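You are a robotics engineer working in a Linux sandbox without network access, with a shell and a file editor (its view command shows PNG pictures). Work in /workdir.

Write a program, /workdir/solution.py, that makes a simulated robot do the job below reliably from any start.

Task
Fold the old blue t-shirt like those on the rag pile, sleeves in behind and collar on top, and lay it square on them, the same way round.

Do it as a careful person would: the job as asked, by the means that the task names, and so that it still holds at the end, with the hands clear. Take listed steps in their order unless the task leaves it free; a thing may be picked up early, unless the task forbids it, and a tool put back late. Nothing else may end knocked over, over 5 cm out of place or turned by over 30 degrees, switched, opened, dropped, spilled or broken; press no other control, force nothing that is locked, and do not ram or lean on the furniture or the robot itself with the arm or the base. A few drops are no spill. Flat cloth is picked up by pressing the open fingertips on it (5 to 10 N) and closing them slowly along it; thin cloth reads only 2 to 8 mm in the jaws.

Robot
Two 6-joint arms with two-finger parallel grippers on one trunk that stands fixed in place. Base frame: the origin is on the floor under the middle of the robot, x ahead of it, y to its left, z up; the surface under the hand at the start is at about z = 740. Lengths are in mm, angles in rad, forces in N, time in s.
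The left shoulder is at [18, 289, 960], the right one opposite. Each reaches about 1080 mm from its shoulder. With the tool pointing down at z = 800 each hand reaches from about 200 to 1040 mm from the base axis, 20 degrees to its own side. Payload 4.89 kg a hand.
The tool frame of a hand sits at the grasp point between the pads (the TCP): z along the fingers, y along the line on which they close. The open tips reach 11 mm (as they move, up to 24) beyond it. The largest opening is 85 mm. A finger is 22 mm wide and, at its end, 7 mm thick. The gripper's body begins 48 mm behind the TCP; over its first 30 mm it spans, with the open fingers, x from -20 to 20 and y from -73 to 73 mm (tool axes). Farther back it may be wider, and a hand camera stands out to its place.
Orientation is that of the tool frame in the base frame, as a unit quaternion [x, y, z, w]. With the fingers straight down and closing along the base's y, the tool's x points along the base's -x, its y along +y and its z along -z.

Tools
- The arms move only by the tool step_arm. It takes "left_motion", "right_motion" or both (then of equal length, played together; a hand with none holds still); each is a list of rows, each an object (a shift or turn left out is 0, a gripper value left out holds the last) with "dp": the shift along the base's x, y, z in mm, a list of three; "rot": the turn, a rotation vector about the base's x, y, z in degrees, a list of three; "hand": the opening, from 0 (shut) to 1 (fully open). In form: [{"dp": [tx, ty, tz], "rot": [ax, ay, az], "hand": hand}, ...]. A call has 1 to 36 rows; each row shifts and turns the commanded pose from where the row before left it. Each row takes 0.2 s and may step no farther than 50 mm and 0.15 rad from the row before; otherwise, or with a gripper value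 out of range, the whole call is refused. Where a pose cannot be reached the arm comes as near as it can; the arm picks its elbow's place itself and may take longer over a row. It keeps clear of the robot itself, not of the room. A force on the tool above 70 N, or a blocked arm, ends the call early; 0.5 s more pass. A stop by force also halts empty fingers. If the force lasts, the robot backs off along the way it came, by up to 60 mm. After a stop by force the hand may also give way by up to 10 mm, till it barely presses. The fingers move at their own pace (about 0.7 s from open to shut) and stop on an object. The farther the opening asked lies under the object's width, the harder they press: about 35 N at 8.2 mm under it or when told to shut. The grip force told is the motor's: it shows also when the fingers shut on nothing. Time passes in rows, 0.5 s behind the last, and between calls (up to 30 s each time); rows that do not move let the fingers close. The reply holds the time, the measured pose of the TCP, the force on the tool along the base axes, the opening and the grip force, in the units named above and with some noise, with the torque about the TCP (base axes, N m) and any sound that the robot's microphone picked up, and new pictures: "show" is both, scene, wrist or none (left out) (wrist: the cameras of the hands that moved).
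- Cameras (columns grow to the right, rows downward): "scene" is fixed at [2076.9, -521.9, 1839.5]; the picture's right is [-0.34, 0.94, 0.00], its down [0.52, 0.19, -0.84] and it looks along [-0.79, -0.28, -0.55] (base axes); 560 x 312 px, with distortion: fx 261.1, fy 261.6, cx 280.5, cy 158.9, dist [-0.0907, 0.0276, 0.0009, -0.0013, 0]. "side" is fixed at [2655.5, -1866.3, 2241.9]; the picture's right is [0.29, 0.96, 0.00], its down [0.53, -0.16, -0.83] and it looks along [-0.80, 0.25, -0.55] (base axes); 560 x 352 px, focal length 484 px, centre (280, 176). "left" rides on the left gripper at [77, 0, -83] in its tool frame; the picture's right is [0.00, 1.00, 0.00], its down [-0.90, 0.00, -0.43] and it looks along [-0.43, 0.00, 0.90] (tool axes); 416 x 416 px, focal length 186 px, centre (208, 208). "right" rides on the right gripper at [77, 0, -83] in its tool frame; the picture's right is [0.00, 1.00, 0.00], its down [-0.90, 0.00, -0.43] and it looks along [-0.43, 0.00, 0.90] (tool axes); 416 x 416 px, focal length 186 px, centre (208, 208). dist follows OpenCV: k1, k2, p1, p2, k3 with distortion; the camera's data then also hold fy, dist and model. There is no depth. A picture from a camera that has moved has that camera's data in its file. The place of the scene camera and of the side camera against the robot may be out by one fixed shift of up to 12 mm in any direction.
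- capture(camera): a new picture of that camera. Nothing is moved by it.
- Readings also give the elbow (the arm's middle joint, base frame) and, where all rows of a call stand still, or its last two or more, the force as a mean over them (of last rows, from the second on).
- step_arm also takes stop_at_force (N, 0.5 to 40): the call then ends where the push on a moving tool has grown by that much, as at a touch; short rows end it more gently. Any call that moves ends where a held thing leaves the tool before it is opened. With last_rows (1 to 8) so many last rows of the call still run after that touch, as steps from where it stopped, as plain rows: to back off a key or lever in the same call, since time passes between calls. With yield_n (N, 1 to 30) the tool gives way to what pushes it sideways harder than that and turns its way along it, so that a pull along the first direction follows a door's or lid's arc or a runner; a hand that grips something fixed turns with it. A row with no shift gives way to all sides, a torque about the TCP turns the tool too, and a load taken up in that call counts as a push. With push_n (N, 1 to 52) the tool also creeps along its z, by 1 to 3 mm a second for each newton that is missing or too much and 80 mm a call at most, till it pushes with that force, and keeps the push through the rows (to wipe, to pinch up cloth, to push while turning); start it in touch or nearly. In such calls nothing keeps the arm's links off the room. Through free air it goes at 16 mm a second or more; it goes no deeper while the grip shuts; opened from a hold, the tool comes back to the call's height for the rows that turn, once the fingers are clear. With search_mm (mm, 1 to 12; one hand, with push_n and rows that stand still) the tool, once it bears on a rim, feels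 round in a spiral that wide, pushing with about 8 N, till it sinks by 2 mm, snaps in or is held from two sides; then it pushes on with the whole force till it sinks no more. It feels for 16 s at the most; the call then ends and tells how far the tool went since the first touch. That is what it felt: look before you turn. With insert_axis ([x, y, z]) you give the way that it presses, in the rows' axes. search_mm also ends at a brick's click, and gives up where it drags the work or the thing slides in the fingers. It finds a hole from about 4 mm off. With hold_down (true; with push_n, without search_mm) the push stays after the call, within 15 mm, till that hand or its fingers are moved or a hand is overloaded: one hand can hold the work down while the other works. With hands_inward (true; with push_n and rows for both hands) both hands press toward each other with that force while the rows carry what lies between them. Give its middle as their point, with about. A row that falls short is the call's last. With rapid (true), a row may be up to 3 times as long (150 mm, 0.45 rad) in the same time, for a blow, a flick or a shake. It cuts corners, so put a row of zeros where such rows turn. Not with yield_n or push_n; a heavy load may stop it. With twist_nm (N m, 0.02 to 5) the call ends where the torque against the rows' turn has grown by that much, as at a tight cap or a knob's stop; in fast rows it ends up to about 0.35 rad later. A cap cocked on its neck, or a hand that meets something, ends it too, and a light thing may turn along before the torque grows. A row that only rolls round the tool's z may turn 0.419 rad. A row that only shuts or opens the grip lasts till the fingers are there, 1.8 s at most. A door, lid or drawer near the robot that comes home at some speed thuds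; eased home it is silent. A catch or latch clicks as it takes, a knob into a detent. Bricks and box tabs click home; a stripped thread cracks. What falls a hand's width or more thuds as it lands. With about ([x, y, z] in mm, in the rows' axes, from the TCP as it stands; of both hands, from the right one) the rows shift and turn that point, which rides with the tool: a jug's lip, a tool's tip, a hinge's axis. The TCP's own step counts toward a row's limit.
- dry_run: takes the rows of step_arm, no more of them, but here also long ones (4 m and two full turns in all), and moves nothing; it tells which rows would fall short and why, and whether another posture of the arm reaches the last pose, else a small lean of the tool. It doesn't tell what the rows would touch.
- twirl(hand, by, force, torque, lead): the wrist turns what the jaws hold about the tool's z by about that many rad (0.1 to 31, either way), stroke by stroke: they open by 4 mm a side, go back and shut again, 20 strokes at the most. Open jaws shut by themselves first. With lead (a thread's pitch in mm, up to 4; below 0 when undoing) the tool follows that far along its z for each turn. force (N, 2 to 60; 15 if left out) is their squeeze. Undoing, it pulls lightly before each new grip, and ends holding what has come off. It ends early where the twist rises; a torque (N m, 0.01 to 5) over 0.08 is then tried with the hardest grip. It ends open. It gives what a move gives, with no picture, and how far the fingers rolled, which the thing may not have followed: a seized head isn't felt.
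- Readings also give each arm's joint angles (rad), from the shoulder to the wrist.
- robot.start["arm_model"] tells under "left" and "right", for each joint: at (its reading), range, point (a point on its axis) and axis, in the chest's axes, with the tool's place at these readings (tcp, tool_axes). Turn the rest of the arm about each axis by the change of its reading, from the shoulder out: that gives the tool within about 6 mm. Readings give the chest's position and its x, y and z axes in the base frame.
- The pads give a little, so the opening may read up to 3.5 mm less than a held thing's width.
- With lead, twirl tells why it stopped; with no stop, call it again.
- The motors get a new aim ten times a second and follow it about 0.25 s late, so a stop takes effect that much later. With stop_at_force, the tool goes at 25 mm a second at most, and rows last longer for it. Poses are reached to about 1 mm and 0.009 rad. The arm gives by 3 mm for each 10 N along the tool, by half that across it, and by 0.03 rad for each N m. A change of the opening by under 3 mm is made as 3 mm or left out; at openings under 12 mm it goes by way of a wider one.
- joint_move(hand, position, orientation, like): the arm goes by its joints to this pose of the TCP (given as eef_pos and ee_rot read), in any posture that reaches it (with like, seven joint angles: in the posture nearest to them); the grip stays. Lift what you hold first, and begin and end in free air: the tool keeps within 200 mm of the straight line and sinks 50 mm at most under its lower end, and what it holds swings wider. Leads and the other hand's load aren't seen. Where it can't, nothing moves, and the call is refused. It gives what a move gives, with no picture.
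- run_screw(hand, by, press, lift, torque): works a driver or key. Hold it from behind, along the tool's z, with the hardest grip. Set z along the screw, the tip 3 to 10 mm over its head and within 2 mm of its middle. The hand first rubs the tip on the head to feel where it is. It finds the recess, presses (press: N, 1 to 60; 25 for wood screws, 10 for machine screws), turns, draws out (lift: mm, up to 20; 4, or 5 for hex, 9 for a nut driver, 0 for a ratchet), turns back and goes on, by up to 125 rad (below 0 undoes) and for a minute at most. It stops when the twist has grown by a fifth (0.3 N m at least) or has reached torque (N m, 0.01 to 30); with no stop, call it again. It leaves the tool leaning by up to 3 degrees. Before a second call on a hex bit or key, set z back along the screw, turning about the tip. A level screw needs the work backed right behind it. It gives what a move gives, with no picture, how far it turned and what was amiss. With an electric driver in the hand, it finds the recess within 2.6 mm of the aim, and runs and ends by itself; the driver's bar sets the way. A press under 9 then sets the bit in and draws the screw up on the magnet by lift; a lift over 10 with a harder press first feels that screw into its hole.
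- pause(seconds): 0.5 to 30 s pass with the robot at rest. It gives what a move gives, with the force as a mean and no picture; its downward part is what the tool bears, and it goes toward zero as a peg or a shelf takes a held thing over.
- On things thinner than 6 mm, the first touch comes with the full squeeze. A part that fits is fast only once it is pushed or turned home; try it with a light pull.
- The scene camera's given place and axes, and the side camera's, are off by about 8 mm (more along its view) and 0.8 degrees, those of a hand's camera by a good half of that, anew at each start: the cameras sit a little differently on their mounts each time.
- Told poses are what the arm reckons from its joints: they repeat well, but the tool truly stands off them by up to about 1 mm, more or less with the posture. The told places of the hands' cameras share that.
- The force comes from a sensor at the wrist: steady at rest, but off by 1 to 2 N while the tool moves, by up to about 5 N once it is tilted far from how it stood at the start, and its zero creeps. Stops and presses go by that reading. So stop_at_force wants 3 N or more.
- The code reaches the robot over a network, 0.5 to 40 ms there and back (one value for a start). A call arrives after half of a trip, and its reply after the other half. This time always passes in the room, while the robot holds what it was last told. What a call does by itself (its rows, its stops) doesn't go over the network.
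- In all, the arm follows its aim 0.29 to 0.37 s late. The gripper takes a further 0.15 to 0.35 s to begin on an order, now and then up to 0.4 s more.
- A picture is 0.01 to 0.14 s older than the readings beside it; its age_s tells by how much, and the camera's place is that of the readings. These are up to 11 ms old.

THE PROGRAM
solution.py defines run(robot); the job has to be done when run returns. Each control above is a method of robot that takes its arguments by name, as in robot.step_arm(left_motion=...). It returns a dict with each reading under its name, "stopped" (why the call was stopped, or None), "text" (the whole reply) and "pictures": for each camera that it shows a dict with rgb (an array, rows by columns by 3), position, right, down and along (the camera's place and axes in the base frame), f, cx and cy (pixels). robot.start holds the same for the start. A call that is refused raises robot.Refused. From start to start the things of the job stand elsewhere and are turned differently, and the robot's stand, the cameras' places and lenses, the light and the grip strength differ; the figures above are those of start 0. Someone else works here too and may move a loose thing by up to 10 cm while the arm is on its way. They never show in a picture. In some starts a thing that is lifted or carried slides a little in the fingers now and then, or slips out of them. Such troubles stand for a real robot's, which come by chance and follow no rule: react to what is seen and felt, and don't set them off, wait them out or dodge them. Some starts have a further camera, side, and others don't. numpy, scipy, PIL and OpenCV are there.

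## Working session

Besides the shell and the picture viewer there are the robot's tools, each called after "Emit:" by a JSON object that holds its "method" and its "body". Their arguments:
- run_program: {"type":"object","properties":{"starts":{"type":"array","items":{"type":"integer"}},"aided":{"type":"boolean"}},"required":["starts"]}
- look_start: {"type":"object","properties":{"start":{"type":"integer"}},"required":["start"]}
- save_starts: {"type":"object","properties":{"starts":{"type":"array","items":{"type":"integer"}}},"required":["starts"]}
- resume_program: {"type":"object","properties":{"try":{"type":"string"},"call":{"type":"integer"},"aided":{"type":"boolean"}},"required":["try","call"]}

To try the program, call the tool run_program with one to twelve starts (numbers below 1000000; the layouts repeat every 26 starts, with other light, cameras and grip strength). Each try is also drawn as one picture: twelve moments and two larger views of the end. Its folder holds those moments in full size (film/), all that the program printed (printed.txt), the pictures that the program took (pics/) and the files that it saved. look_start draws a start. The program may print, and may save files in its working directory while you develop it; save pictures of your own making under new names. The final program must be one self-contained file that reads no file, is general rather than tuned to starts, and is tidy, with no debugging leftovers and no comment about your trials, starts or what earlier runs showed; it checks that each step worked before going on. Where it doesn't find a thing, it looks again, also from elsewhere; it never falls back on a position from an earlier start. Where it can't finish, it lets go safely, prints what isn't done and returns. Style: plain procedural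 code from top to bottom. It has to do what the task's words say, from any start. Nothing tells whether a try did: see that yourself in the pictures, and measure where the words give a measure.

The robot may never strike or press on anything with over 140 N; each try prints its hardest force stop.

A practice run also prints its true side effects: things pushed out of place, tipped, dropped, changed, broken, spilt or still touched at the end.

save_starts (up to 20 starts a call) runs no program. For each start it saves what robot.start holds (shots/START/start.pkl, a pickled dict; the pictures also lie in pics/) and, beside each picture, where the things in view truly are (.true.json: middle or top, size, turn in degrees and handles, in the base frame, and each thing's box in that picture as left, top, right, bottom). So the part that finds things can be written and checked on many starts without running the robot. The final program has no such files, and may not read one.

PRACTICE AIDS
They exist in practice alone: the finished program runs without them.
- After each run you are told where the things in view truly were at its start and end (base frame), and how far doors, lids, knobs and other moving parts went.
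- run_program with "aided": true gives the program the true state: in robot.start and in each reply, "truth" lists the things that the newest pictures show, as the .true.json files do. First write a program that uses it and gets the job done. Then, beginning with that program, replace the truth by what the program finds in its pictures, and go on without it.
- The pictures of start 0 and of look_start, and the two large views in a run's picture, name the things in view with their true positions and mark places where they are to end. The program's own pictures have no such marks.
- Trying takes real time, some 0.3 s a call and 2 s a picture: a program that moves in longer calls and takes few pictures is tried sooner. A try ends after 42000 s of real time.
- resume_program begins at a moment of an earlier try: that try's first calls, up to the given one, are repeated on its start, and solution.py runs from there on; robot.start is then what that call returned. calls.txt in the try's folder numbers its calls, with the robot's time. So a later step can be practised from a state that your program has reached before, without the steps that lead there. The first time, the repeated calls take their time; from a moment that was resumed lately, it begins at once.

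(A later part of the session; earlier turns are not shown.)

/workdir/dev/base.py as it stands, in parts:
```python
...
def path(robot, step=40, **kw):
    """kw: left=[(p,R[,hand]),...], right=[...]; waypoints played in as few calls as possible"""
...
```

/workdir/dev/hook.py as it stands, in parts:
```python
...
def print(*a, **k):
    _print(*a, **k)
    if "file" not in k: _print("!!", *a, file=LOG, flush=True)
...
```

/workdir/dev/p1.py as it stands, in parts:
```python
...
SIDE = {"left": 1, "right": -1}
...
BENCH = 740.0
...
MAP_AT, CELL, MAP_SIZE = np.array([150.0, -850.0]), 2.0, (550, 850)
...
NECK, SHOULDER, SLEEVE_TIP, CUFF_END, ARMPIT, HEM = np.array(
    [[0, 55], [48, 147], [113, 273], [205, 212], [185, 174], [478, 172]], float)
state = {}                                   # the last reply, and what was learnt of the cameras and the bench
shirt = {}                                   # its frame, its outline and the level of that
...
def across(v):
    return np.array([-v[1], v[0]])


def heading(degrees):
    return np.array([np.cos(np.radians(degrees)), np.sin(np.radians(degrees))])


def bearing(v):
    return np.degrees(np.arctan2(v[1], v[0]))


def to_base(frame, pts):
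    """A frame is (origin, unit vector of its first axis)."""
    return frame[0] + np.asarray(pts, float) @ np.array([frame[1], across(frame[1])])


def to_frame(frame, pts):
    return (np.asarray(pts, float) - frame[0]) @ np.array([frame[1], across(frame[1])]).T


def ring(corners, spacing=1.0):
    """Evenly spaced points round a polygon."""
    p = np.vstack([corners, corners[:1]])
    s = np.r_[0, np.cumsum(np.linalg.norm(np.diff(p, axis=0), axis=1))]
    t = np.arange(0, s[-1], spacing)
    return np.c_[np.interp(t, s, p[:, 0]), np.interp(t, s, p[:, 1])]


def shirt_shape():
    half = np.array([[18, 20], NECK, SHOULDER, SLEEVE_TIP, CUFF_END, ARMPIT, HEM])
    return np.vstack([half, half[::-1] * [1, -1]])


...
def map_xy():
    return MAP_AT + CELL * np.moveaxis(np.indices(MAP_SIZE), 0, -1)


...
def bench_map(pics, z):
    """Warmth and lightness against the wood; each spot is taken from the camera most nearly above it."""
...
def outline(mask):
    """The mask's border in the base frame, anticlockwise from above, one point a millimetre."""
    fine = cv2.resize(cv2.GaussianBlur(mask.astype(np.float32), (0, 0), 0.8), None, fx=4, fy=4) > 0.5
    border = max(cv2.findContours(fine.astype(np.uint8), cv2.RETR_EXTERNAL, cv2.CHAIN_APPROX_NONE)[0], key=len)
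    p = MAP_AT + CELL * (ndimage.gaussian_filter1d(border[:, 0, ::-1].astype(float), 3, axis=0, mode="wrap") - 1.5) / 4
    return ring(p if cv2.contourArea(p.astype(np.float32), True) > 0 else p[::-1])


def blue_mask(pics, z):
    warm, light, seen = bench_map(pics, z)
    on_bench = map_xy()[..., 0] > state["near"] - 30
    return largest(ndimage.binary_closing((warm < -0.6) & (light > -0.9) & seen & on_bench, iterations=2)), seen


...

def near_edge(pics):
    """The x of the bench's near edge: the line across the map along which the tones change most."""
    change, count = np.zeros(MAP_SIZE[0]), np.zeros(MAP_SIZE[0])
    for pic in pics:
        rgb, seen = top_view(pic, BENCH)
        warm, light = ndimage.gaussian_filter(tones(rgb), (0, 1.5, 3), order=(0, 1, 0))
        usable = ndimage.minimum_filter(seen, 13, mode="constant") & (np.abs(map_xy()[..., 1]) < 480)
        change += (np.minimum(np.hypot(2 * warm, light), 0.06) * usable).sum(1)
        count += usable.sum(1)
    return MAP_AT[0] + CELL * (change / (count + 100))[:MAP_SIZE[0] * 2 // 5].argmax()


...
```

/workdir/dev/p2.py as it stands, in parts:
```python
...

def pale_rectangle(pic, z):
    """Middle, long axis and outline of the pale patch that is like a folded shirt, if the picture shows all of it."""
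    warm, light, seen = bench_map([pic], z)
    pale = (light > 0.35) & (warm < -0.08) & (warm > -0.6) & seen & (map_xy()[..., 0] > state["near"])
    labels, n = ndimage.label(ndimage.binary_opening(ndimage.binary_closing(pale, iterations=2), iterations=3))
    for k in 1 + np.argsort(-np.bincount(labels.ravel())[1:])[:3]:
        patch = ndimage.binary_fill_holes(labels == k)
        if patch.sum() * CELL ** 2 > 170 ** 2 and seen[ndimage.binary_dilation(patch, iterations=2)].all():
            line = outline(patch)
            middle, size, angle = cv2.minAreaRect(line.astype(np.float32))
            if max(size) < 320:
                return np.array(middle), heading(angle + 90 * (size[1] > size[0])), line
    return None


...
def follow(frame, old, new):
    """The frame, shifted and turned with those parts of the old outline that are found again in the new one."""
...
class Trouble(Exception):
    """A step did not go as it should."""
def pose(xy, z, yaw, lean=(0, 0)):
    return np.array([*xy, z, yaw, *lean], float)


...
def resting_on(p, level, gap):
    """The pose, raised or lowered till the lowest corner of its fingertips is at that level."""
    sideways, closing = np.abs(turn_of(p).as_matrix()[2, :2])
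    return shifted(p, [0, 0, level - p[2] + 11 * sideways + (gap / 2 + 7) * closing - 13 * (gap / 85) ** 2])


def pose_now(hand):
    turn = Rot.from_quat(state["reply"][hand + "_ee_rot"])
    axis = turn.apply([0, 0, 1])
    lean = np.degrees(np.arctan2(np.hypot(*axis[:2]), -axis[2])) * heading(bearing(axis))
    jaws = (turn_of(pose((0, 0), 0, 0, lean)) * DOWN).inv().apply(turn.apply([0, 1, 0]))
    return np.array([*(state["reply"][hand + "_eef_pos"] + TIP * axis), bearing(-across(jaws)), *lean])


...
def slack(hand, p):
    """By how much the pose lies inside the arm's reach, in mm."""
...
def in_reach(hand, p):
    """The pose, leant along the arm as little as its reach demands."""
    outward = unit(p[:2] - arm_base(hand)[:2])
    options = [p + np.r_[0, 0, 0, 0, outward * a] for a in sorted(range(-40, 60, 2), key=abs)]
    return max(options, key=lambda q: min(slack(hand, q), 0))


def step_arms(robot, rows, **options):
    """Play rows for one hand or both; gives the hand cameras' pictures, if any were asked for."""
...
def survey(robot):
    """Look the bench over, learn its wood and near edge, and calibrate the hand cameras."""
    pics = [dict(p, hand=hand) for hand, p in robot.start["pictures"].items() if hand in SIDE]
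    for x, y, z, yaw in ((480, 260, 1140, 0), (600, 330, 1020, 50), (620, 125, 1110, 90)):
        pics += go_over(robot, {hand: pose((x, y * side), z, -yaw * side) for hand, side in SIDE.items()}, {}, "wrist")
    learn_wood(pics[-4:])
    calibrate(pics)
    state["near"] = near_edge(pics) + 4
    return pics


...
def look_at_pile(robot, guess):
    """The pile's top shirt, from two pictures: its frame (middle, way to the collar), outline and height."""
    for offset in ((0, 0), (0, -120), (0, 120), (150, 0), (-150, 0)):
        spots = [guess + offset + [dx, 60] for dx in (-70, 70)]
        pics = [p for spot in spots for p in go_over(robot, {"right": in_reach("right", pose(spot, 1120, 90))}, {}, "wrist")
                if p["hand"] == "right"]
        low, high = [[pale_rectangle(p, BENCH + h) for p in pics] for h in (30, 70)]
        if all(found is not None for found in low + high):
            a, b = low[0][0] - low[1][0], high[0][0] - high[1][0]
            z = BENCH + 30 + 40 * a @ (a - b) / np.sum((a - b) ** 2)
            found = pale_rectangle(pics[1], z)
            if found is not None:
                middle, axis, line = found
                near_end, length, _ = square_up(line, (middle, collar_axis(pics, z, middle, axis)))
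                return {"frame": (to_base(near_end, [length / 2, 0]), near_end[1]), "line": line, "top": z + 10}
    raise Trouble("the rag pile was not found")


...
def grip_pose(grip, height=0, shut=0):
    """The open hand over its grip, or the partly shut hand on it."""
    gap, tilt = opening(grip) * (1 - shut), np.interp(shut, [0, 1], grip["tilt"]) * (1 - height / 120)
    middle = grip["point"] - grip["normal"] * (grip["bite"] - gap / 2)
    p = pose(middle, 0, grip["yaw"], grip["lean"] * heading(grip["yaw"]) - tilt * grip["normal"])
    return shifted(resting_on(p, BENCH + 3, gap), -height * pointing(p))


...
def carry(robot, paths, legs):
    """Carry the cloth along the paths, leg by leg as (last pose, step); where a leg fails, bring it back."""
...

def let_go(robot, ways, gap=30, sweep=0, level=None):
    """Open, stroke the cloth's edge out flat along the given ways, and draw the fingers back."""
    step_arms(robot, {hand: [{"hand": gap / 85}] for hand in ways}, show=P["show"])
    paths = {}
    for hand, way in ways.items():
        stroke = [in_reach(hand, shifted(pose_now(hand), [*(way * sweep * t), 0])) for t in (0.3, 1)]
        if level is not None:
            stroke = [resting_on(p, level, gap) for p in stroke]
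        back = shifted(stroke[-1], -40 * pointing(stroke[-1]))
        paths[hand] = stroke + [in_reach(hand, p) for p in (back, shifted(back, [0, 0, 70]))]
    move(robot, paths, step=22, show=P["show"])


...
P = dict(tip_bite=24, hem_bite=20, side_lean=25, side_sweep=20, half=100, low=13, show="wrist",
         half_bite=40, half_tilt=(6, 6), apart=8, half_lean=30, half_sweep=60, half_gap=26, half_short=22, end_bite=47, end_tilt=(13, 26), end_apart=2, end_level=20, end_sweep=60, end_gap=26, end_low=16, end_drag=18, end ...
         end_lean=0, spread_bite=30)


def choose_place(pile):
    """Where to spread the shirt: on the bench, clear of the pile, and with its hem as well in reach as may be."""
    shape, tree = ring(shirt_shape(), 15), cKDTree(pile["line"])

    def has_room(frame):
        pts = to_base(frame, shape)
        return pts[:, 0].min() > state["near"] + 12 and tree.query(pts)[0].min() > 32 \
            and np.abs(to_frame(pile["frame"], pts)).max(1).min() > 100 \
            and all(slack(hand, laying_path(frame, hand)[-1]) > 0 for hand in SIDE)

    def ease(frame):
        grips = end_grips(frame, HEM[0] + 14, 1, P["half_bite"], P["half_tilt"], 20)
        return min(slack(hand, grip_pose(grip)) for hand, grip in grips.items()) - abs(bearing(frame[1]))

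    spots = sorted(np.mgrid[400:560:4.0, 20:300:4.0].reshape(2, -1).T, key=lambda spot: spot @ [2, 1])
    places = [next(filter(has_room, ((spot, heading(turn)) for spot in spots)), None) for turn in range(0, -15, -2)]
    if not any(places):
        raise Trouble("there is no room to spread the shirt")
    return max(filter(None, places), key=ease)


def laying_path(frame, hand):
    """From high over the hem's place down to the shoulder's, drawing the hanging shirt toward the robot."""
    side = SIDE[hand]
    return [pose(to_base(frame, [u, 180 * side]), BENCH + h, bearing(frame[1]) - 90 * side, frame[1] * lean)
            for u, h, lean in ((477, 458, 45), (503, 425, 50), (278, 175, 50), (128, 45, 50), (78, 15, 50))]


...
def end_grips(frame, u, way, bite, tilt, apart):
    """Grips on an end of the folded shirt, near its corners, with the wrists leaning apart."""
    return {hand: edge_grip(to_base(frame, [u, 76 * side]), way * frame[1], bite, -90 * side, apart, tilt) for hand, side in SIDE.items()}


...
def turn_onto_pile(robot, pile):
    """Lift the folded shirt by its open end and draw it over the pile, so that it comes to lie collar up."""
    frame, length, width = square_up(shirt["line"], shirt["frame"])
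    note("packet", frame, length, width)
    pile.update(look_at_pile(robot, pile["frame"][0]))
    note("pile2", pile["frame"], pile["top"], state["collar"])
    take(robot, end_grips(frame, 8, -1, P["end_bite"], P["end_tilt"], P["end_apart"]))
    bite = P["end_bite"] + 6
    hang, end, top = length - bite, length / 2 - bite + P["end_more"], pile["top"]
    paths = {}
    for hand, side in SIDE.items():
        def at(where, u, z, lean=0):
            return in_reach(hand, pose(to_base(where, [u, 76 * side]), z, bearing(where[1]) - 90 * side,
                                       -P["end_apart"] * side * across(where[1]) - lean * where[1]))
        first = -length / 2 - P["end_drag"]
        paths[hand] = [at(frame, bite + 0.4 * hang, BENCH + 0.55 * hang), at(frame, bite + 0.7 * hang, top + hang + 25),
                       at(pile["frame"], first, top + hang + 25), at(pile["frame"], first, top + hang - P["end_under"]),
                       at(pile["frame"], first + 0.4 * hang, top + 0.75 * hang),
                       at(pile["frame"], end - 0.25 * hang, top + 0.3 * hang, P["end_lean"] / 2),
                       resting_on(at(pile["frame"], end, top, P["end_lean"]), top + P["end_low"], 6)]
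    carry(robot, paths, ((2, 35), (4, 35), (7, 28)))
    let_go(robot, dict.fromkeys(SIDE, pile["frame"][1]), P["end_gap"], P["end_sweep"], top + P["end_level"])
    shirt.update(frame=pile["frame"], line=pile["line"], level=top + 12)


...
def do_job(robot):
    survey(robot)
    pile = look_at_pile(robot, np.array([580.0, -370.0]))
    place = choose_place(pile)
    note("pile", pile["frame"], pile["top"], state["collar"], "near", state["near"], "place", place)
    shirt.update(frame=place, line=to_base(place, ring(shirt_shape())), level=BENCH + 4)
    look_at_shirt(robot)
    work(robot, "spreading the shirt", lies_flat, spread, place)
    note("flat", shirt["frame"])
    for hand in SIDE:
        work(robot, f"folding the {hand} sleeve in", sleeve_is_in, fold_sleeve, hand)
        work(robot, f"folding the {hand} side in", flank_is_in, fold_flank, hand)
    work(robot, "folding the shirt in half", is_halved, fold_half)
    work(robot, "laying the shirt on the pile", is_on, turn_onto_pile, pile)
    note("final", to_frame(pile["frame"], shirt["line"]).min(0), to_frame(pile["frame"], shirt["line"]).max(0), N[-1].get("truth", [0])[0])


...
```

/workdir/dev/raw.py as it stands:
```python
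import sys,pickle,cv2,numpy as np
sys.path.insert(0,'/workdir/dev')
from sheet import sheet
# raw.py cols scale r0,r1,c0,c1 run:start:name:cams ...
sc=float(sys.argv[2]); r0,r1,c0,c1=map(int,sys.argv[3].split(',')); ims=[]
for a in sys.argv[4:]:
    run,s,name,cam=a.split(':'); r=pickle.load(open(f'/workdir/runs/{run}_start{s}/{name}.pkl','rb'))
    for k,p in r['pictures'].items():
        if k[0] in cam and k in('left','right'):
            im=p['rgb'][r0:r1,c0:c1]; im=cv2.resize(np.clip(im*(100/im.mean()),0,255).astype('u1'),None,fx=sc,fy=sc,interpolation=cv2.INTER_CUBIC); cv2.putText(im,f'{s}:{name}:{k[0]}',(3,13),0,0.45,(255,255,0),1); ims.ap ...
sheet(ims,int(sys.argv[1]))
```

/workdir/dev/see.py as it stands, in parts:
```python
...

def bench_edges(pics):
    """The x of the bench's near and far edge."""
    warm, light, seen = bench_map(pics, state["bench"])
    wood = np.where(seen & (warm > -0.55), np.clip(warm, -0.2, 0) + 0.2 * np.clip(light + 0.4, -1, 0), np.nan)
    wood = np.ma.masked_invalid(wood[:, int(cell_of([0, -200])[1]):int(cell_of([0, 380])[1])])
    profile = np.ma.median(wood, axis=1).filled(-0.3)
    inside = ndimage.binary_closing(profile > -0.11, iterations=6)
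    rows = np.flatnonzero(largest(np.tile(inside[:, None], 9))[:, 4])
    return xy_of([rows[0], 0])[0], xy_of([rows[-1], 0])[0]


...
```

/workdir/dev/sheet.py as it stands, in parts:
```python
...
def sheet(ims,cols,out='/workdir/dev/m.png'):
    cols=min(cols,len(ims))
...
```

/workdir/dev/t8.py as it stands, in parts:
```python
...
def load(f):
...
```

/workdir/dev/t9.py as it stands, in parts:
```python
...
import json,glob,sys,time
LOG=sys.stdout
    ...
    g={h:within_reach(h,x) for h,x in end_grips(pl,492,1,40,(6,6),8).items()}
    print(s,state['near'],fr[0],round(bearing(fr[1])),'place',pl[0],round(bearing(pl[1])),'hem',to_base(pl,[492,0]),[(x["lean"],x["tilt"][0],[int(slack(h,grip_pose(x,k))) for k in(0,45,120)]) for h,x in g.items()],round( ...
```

View /workdir/dev/m1.png

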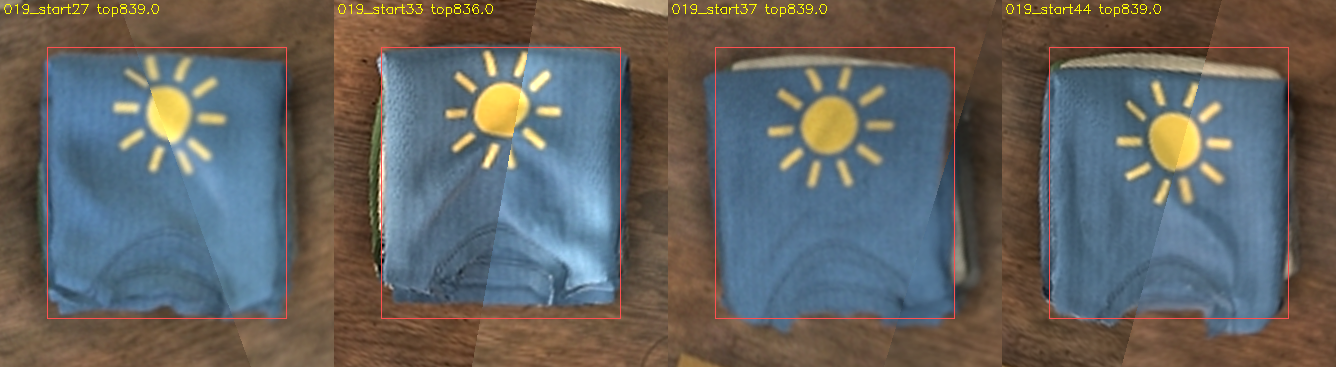

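```bash
cd /workdir && cat > dev/t13.py <<'E'
import sys,pickle,glob,re
exec(open('/workdir/dev/p1.py').read()+open('/workdir/dev/p2.py').read())
np.set_printoptions(precision=0,suppress=True,linewidth=200)
def nums(l): return [float(x) for x in re.findall(r'-?\d+\.?\d*',l.split(None,2)[2])]
def ends(line,fr,vs=(-60,0,60)):
    p=to_frame(fr,line); return np.array([[p[np.abs(p[:,1]-v)<25,0].min() for v in vs],[p[np.abs(p[:,1]-v)<25,0].max() for v in vs]])
for run in sys.argv[1:]:
  for d in sorted(glob.glob('/workdir/runs/%s_*'%run)):
    txt=open(d+'/log.txt').read().split('\n')
    try: n=nums([l for l in txt if l.startswith('## packet')][-1]); r=pickle.load(open(d+'/final.pkl','rb'))
    except Exception: continue
    fr=(np.array(n[:2]),heading(n[2])); length=n[3]
    m=nums([l for l in txt if l.startswith('## pile2')][-1]); pf=(np.array(m[:2]),heading(m[2]))
    state.update({k:r[k] for k in('mount','wood','near')})
    def at(tag,i=-1):
        k=[int(l.split()[0]) for l in txt if tag in l and l.split()[0].isdigit()][i]; state['reply']=pickle.load(open(f'{d}/c{k:03d}.pkl','rb')); return np.array([pose_now(h)[:2] for h in ('right','left')])
    c=to_frame(fr,at('turn_onto_pile/take')); e=to_frame(pf,at('turn_onto_pile/carry'))
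    q=pickle.load(open(d+'/packet.pkl','rb')); pl=outline(blue_mask([dict(p,hand=h) for h,p in q['pictures'].items() if h in SIDE],744)[0]); pe=ends(pl,fr)
    pics=[dict(p,hand=h) for h,p in r['pictures'].items() if h in SIDE]; line=outline(blue_mask(pics,812)[0]); fe=ends(line,pf); v=to_frame(pf,line)[:,1]
    T={t['name']:t for t in r['truth']} if 'truth' in r else {}; w=to_frame(pf,T['folded white t-shirt']['centre'][:2]) if 'folded white t-shirt' in T else None
    print(d[-11:],'L',length,'clamp',c[:,0],c[:,1],'pk',pe[0],pe[1],'hand',e[:,0],e[:,1],'pred',e[:,0]-(pe[1][[0,2]]-c[:,0]),'near',fe[0],'far',fe[1],'v',np.array([v.min(),v.max()]),'pile',w)
E
python3 dev/t13.py 018 019
```

```text
018_start28 L 251.49 clamp [64. 56.] [-76.  76.] pk [ 2. 14.  0.] [249. 251. 250.] hand [76. 76.] [-76.  76.] pred [-109. -118.] near [-124. -126. -124.] far [113. 104. 111.] v [-113.  109.] pile [12.  2.]
018_start34 L 244.01 clamp [60. 57.] [-76.  76.] pk [ 1.  5. -0.] [242. 244. 242.] hand [72. 72.] [-76.  76.] pred [-110. -112.] near [-110. -111. -113.] far [121. 118. 120.] v [-116.  116.] pile [1. 0.]
018_start35 L 249.33 clamp [59. 58.] [-75.  75.] pk [ 1. 14.  0.] [246. 249. 246.] hand [75. 74.] [-76.  77.] pred [-111. -114.] near [-110. -110. -110.] far [128. 122. 128.] v [-116.  106.] pile [0. 1.]
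018_start38 L 247.59 clamp [58. 54.] [-76.  76.] pk [ 1. 12.  0.] [246. 248. 244.] hand [74. 73.] [-76.  76.] pred [-114. -116.] near [-119. -118. -116.] far [121. 120. 124.] v [-117.  108.] pile [-0.  3.]
018_start41 L 241.79 clamp [53. 50.] [-75.  76.] pk [ 1. 13.  0.] [239. 242. 237.] hand [71. 70.] [-75.  77.] pred [-115. -117.] near [-114. -114. -111.] far [122. 109. 127.] v [-109.  112.] pile [2. 2.]
019_start27 L 245.41 clamp [58. 53.] [-75.  76.] pk [ 1. 12. -0.] [245. 245. 244.] hand [75. 75.] [-75.  76.] pred [-113. -116.] near [-118. -115. -112.] far [118. 122. 125.] v [-113.  112.] pile [3. 1.]
019_start33 L 242.39 clamp [48. 50.] [-76.  76.] pk [ 0. 16.  4.] [242. 242. 239.] hand [74. 74.] [-77.  76.] pred [-119. -115.] near [-124. -124. -122.] far [110. 112. 114.] v [-108.  119.] pile [2. 2.]
019_start37 L 247.31 clamp [58. 57.] [-75.  76.] pk [ 3. 12. -0.] [246. 247. 244.] hand [76. 76.] [-76.  76.] pred [-112. -111.] near [-106. -104. -105.] far [133. 121. 129.] v [-116.  110.] pile [-0.  1.]
019_start44 L 250.71 clamp [60. 57.] [-76.  76.] pk [ 3. 13.  0.] [250. 251. 249.] hand [78. 78.] [-76.  76.] pred [-112. -115.] near [-106. -105.  -98.] far [128. 114. 138.] v [-114.  111.] pile [-0.  2.]
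019_start72 L 252.22 clamp [60. 62.] [-75.  76.] pk [ 4. 13. -0.] [252. 252. 247.] hand [79. 79.] [-76.  76.] pred [-113. -107.] near [-69. -71. -71.] far [166. 152. 151.] v [-109.  112.] pile [-0. -0.]
```

```bash
cd /workdir && cat > dev/t14.py <<'E'
import sys,glob,pickle,re
import numpy as np
for run in sys.argv[1:]:
  for d in sorted(glob.glob('/workdir/runs/%s*'%run)):
    txt=open(d+'/log.txt').read().split('\n')
    tops=[re.findall(r'\) (\d+\.\d+) \[',l)[0] for l in txt if l.startswith('## pile')]
    L=[l for l in txt if l.split() and l.split()[0].isdigit()]
    if not any('turn_onto_pile/carry' in l for l in L): continue
    o=[]
    for l in L[-4:]:
        try: r=pickle.load(open(f'{d}/c{int(l.split()[0]):03d}.pkl','rb'))
        except FileNotFoundError: continue
        T={t['name']:t for t in r.get('truth',[])}
        o.append(f"z{r['left_eef_pos'][2]:.0f}/{r['right_eef_pos'][2]:.0f} F{r['left_force'][2]:.0f}/{r['right_force'][2]:.0f} {T.get('blue t-shirt',{}).get('centre',[0,0])[:2]}")
    print(d[-11:],tops,*o[:3],sep=' | ')
E
python3 dev/t14.py 018 019; python3 dev/raw.py 4 0.8 0,330,0,416 019:72:c071:lr 019:72:c072:lr 019:72:c073:lr 019:72:c074:lr
```

```text
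018_start28 | ['800.2', '799.25'] | z841/841 F6/4 [438.0, -308.0] | z841/840 F1/0 [436.0, -308.0] | z951/953 F-0/-0 [439.0, -308.0]
018_start34 | ['798.96', '800.53'] | z842/842 F2/2 [619.0, -234.0] | z841/840 F0/1 [618.0, -233.0] | z956/954 F-0/-1 [621.0, -235.0]
018_start35 | ['802.73', '802.32'] | z846/844 F3/3 [684.0, -441.0] | z845/842 F1/0 [684.0, -441.0] | z955/956 F1/-0 [688.0, -439.0]
018_start38 | ['799.42', '798.56'] | z841/841 F3/7 [588.0, -335.0] | z842/842 F-0/1 [587.0, -335.0] | z951/949 F-0/0 [593.0, -335.0]
018_start41 | ['799.6', '800.22'] | z845/841 F4/4 [591.0, -467.0] | z844/841 F2/1 [591.0, -467.0] | z952/953 F2/-0 [600.0, -467.0]
019_start27 | ['797.82', '798.21'] | z842/840 F4/5 [604.0, -364.0] | z841/840 F0/0 [603.0, -363.0] | z954/950 F1/-1 [608.0, -365.0]
019_start33 | ['799.71', '798.49'] | z841/841 F4/5 [621.0, -311.0] | z842/841 F1/-0 [620.0, -311.0] | z949/949 F-0/0 [623.0, -310.0]
019_start37 | ['801.53', '799.96'] | z845/842 F1/5 [648.0, -446.0] | z843/841 F-1/0 [648.0, -446.0] | z954/951 F-2/-0 [655.0, -444.0]
019_start44 | ['798.61', '801.18'] | z842/842 F4/3 [681.0, -296.0] | z843/842 F1/0 [680.0, -296.0] | z954/954 F0/-1 [693.0, -291.0]
019_start72 | ['800.02', '793.6'] | z839/837 F8/11 [610.0, -319.0] | z842/840 F1/1 [610.0, -319.0] | z943/941 F0/0 [649.0, -332.0]
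```

View /workdir/dev/m.png

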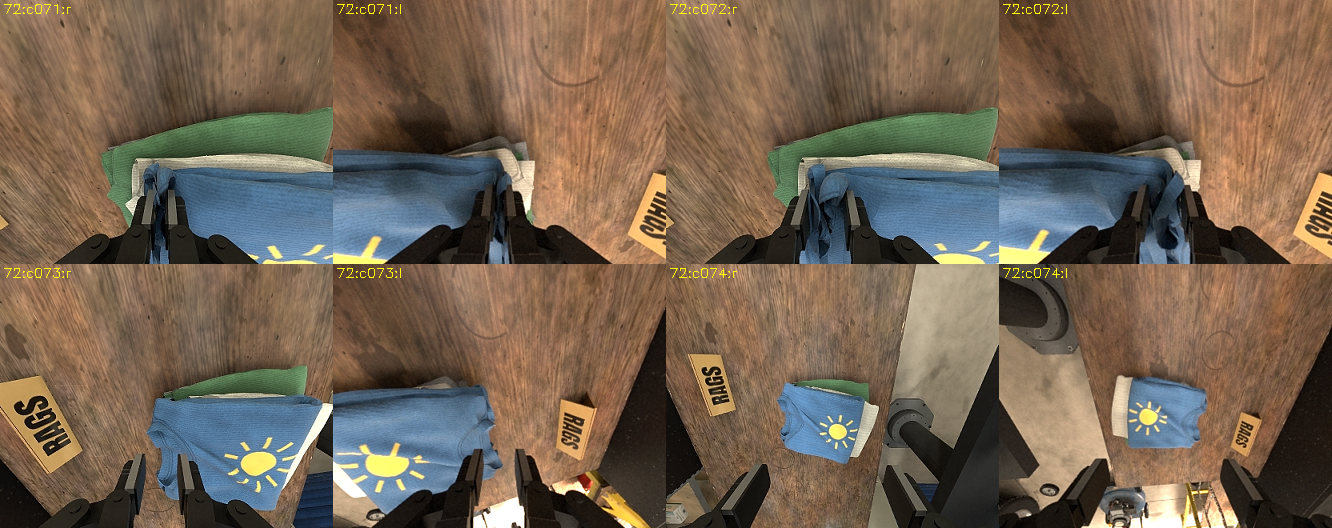

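```bash
cd /workdir && python3 - <<'E'
s=open('dev/p1.py').read()
s=s.replace('''def near_edge(pics):
    """The x of the bench's near edge: the line across the map along which the tones change most."""''','''def bench_edges(pics):
    """The x of the bench's near and far edge: the lines across the map along which the tones change most."""''')
s=s.replace('''    return MAP_AT[0] + CELL * (change / (count + 100))[:MAP_SIZE[0] * 2 // 5].argmax()''','''    x, strength = map_xy()[:, 0, 0], change / (count + 100)
    near = x[np.argmax(strength * (x < 590))]
    return near, x[np.argmax(strength * (x > near + 600))]''')
open('dev/p1.py','w').write(s)
s=open('dev/p2.py').read()
s=s.replace('''    state["near"] = near_edge(pics) + 4
    return pics
''','''    state["near"], state["far"] = np.add(bench_edges(pics), 4)
''').replace("learn its wood and near edge","learn its wood and edges")
a=s.index('def choose_place(pile):'); b=s.index('def laying_path')
s=s[:a]+'''def choose_place(pile):
    """Where to spread the shirt: on the bench, with room for a hand beside the pile and behind the hem, and well in reach."""
    shape, tree = ring(shirt_shape(), 8), cKDTree(pile["line"])

    def has_room(frame):
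        pts = to_base(frame, shape)
        return pts[:, 0].min() > state["near"] + 12 and to_base(frame, [HEM[0], 0])[0] < state["far"] - 85 \\
            and tree.query(pts)[0].min() > 50 and np.abs(to_frame(pile["frame"], pts)).max(1).min() > 100

    def ease(frame):
        grips = end_grips(frame, HEM[0] + 14, 1, P["half_bite"], P["half_tilt"], 20)
        at_hem = [slack(hand, grip_pose(grip)) for hand, grip in grips.items()]
        at_collar = [slack(hand, laying_path(frame, hand)[-1]) + 20 for hand in SIDE]
        return min(at_hem + at_collar) - abs(bearing(frame[1]))

    rows = [[(np.array([x, y]), heading(turn)) for y in range(20, 300, 4)] for x in range(360, 500, 4) for turn in range(0, -15, -2)]
    places = list(filter(None, (next(filter(has_room, row), None) for row in rows)))
    if not places:
        raise Trouble("there is no room to spread the shirt")
    return max(places, key=ease)


'''+s[b:]
s=s.replace('''def let_go(robot, ways, gap=30, sweep=0, level=None):
    """Open, stroke the cloth's edge out flat along the given ways, and draw the fingers back."""
''','''def let_go(robot, ways, gap=30, sweep=0, rise=None):
    """Open, stroke the cloth's edge out flat along the given ways, and draw the fingers back.

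    With rise, the stroke runs that much above the level at which the fingers first touch down.
    """
    if rise is not None:
        step_arms(robot, {hand: [{}, {}] for hand in ways}, push_n=4, show=P["show"])
    levels = {hand: pose_now(hand)[2] - resting_on(pose_now(hand), 0, 6)[2] for hand in ways}
''').replace('''        if level is not None:
            stroke = [resting_on(p, level, gap) for p in stroke]''','''        if rise is not None:
            stroke = [resting_on(p, levels[hand] + rise, gap) for p in stroke]''')
a=s.index('    bite = P["end_bite"] + 6'); b=s.index('    shirt.update(frame=pile["frame"]')
s=s[:a]+'''    held = {hand: to_frame(frame, pose_now(hand)[:2])[0] for hand in SIDE}
    hang, first, top = length - np.mean(list(held.values())), -length / 2 - P["end_drag"], pile["top"]
    paths = {}
    for hand, side in SIDE.items():
        def at(where, u, z):
            return in_reach(hand, pose(to_base(where, [u, 76 * side]), z, bearing(where[1]) - 90 * side,
                                       -P["end_apart"] * side * across(where[1])))
        end = length / 2 - held[hand] + P["end_more"]
        paths[hand] = [at(frame, held[hand] + 0.4 * hang, BENCH + 0.55 * hang), at(frame, held[hand] + 0.7 * hang, top + hang + 25),
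                       at(pile["frame"], first, top + hang + 25), at(pile["frame"], first, top + hang - P["end_under"]),
                       at(pile["frame"], first + 0.4 * hang, top + 0.75 * hang), at(pile["frame"], end - 0.25 * hang, top + 0.3 * hang),
                       resting_on(at(pile["frame"], end, top), top + P["end_low"], 6)]
    carry(robot, paths, ((2, 35), (4, 35), (7, 28)))
    let_go(robot, dict.fromkeys(SIDE, pile["frame"][1]), P["end_gap"], P["end_sweep"], P["end_rise"])
'''+s[b:]
s=s.replace("end_level=20","end_rise=4").replace("end_drag=18, end_under=10, end_more=6,","end_drag=20, end_under=10, end_more=2,").replace("end_low=16","end_low=18").replace("end_lean=0, ","")
s=s.replace('"near", state["near"], "place"','"near", state["near"], state["far"], "place"')
open('dev/p2.py','w').write(s)
E
sed -i "s/^    pile={'frame'.*/    state['far']=state['near']+698; pile={'frame':fr,'line':to_base(fr,ring(np.array([[-118,-103],[118,-103],[118,103],[-118,103.]])))}/; s/x\[\"tilt\"\]\[0\]/int(x['tilt'][0])/; s/,round(t,1))/,'lay',[int(np.hypot(*in_reach(h,laying_path(pl,h)[-1])[4:])) for h in SIDE],round(t,1))/" dev/t9.py; python3 dev/t9.py | sed 's/ \+/ /g'
```

```text
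0 285.0 [ 599. -401.] 2 place [388 24] 0 hem [880. 24.] [(8, 6, [40, 45, 56]), (8, 6, [23, 29, 40])] lay [50, 50] 0.3
1 385 [ 614. -366.] -18 place [408 88] -6 hem [897. 37.] [(8, 6, [15, 20, 31]), (8, 6, [13, 20, 32])] lay [50, 50] 1.0
2 235.0 [ 455. -304.] 7 place [384 140] -14 hem [861. 21.] [(8, 6, [28, 32, 42]), (8, 6, [68, 74, 85])] lay [44, 50] 0.5
3 285 [ 530. -405.] -4 place [388 24] 0 hem [880. 24.] [(8, 6, [40, 45, 56]), (8, 6, [23, 29, 40])] lay [50, 50] 0.4
4 284.0 [ 534. -420.] 1 place [388 20] 0 hem [880. 20.] [(8, 6, [38, 44, 55]), (8, 6, [24, 30, 42])] lay [50, 50] 0.3
5 285.0 [ 538. -470.] 26 place [388 20] 0 hem [880. 20.] [(8, 6, [38, 44, 55]), (8, 6, [24, 30, 42])] lay [50, 50] 0.3
6 335.0 [ 649. -359.] -6 place [408 72] -4 hem [899. 38.] [(8, 6, [18, 23, 34]), (8, 6, [8, 14, 26])] lay [49, 49] 0.9
7 435.0 [ 636. -308.] 10 place [456 116] -6 hem [945. 65.] [(24, 3, [0, 3, 5]), (28, 6, [0, 13, 38])] lay [50, 50] 0.8
8 334.0 [ 628. -234.] -27 place [412 220] -14 hem [889. 101.] [(8, 6, [24, 27, 36]), (8, 6, [8, 15, 26])] lay [50, 50] 3.6
9 385.0 [ 689. -432.] 25 place [400 20] 0 hem [892. 20.] [(8, 6, [27, 32, 44]), (8, 6, [13, 19, 31])] lay [50, 50] 0.3
10 285.0 [ 504. -361.] 15 place [408 80] -4 hem [899. 46.] [(8, 6, [20, 25, 36]), (8, 6, [5, 11, 23])] lay [49, 49] 0.8
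11 385.0 [ 651. -440.] 19 place [400 20] 0 hem [892. 20.] [(8, 6, [27, 32, 44]), (8, 6, [13, 19, 31])] lay [50, 50] 0.4
12 335.0 [ 600. -328.] 0 place [416 108] -6 hem [905. 57.] [(8, 6, [13, 18, 29]), (10, 6, [3, 10, 24])] lay [50, 50] 0.9
13 285.0 [ 508. -431.] 18 place [388 20] 0 hem [880. 20.] [(8, 6, [38, 44, 55]), (8, 6, [24, 30, 42])] lay [50, 50] 0.4
14 285.0 [ 459. -425.] 9 place [388 20] 0 hem [880. 20.] [(8, 6, [38, 44, 55]), (8, 6, [24, 30, 42])] lay [50, 50] 0.4
15 334.0 [ 603. -465.] -5 place [388 20] 0 hem [880. 20.] [(8, 6, [38, 44, 55]), (8, 6, [24, 30, 42])] lay [50, 50] 0.3
16 285.0 [ 495. -410.] -12 place [388 20] 0 hem [880. 20.] [(8, 6, [38, 44, 55]), (8, 6, [24, 30, 42])] lay [50, 50] 0.5
17 334.0 [ 616. -338.] -20 place [416 120] -6 hem [905. 69.] [(8, 6, [16, 21, 32]), (12, 6, [3, 11, 26])] lay [50, 50] 1.8
18 435 [ 684. -291.] 16 place [456 112] -6 hem [945. 61.] [(24, 3, [0, 2, 5]), (28, 6, [1, 14, 39])] lay [50, 50] 1.0
19 385.0 [ 584. -423.] -14 place [400 32] -2 hem [892. 15.] [(8, 6, [21, 27, 38]), (8, 6, [19, 25, 37])] lay [50, 50] 0.6
20 435 [ 620. -331.] -5 place [456 116] -6 hem [945. 65.] [(24, 3, [0, 3, 5]), (28, 6, [0, 13, 38])] lay [50, 50] 0.8
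21 285.0 [ 576. -355.] 24 place [400 56] -4 hem [891. 22.] [(8, 6, [20, 26, 37]), (8, 6, [21, 27, 39])] lay [49, 49] 0.9
22 285.0 [ 560. -294.] -8 place [420 156] -8 hem [907. 88.] [(8, 6, [15, 20, 30]), (14, 6, [3, 12, 29])] lay [48, 50] 1.5
23 335.0 [ 644. -357.] 2 place [404 68] -4 hem [895. 34.] [(8, 6, [20, 26, 37]), (8, 6, [13, 19, 31])] lay [49, 49] 0.9
24 284.0 [ 490. -416.] -8 place [388 20] 0 hem [880. 20.] [(8, 6, [38, 44, 55]), (8, 6, [24, 30, 42])] lay [50, 50] 0.5
25 335.0 [ 554. -395.] -5 place [396 40] -2 hem [888. 23.] [(8, 6, [28, 33, 45]), (8, 6, [20, 26, 38])] lay [50, 50] 0.8
```

```bash
cd /workdir && sed -i 's/def pale_rectangle(pic, z):/def pale_rectangle(pics, z):/; s/    warm, light, seen = bench_map(\[pic\], z)/    warm, light, seen = bench_map(pics, z)/; s/pale_rectangle(p, BENCH + h)/pale_rectangle([p], BENCH + h)/; s/pale_rectangle(pics\[1\], z)/pale_rectangle(pics[1:], z)/' dev/p2.py && cat > dev/t15.py <<'E'
import sys,pickle,glob,re
exec(open('/workdir/dev/p1.py').read()+open('/workdir/dev/p2.py').read())
sys.path.insert(0,'/workdir/dev')
from sheet import sheet
np.set_printoptions(precision=1,suppress=True,linewidth=200)
ims=[]
for run in sys.argv[1:]:
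  for d in sorted(glob.glob('/workdir/runs/%s_*'%run)):
    txt=open(d+'/log.txt').read().split('\n')
    ks=[int(l.split()[0]) for l in txt if 'turn_onto_pile/carry' in l]
    if not ks: continue
    q=pickle.load(open(d+'/pile2.pkl','rb')); state.update({k:q[k] for k in('mount','wood','near')})
    m=[float(x) for x in re.findall(r'-?\d+\.?\d*',[l for l in txt if l.startswith('## pile2')][-1][8:])]; pf=(np.array(m[:2]),heading(m[2])); z=m[3]-10
    old=pale_rectangle([dict(q['pictures']['right'],hand='right')],z)[2]
    r=pickle.load(open(f'{d}/c{ks[1]:03d}.pkl','rb')); pics=[dict(p,hand=h) for h,p in r['pictures'].items() if h in SIDE]
    f=pale_rectangle(pics,z)
    if f is None: print(d[-11:],None)
    else: g=follow(pf,old,f[2]); print(d[-11:],to_frame(pf,g[0]),round(bearing(g[1])-m[2],1),np.percentile(cKDTree(old).query(f[2])[0],[50,90,100]))
    warm,light,seen=bench_map(pics,z); xy=to_base(pf,np.moveaxis(np.mgrid[-200:200:2,-200:200:2],0,-1)); idx=((xy-MAP_AT)/CELL).transpose(2,0,1)
    im=np.dstack([ndimage.map_coordinates(a,idx,order=1) for a in(light*100+100+warm*50,light*100+100,light*100+100-warm*50)]).clip(0,255).astype('u1'); ims.append(np.ascontiguousarray(im))
sheet(ims,5)
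E
python3 dev/t15.py 018 019
```

```text
018_start28 [ 1.3 -1.2] 0.6 [2.  5.5 7.5]
018_start34 [1.  0.6] -0.1 [ 2.7 22.7 32.9]
018_start35 [ 1.1 -1.1] 0.3 [2.5 5.5 8.9]
018_start38 [ 1.6 -0.9] 1.3 [ 2.2 11.3 22. ]
018_start41 [ 1.4 -0.3] 0.8 [ 2.1 14.1 19.7]
019_start27 [ 5.8 -0.5] 1.0 [ 3.2 20.6 24.1]
019_start33 [3.1 0. ] 0.8 [ 2.3 18.5 33.5]
019_start37 [ 1.7 -1.1] 0.6 [ 2.7 21.6 28.6]
019_start44 [2.7 1. ] 0.7 [ 1.9 12.6 30. ]
019_start72 [ 7.4 -1.2] 0.3 [ 6.2 25.4 40.9]
```

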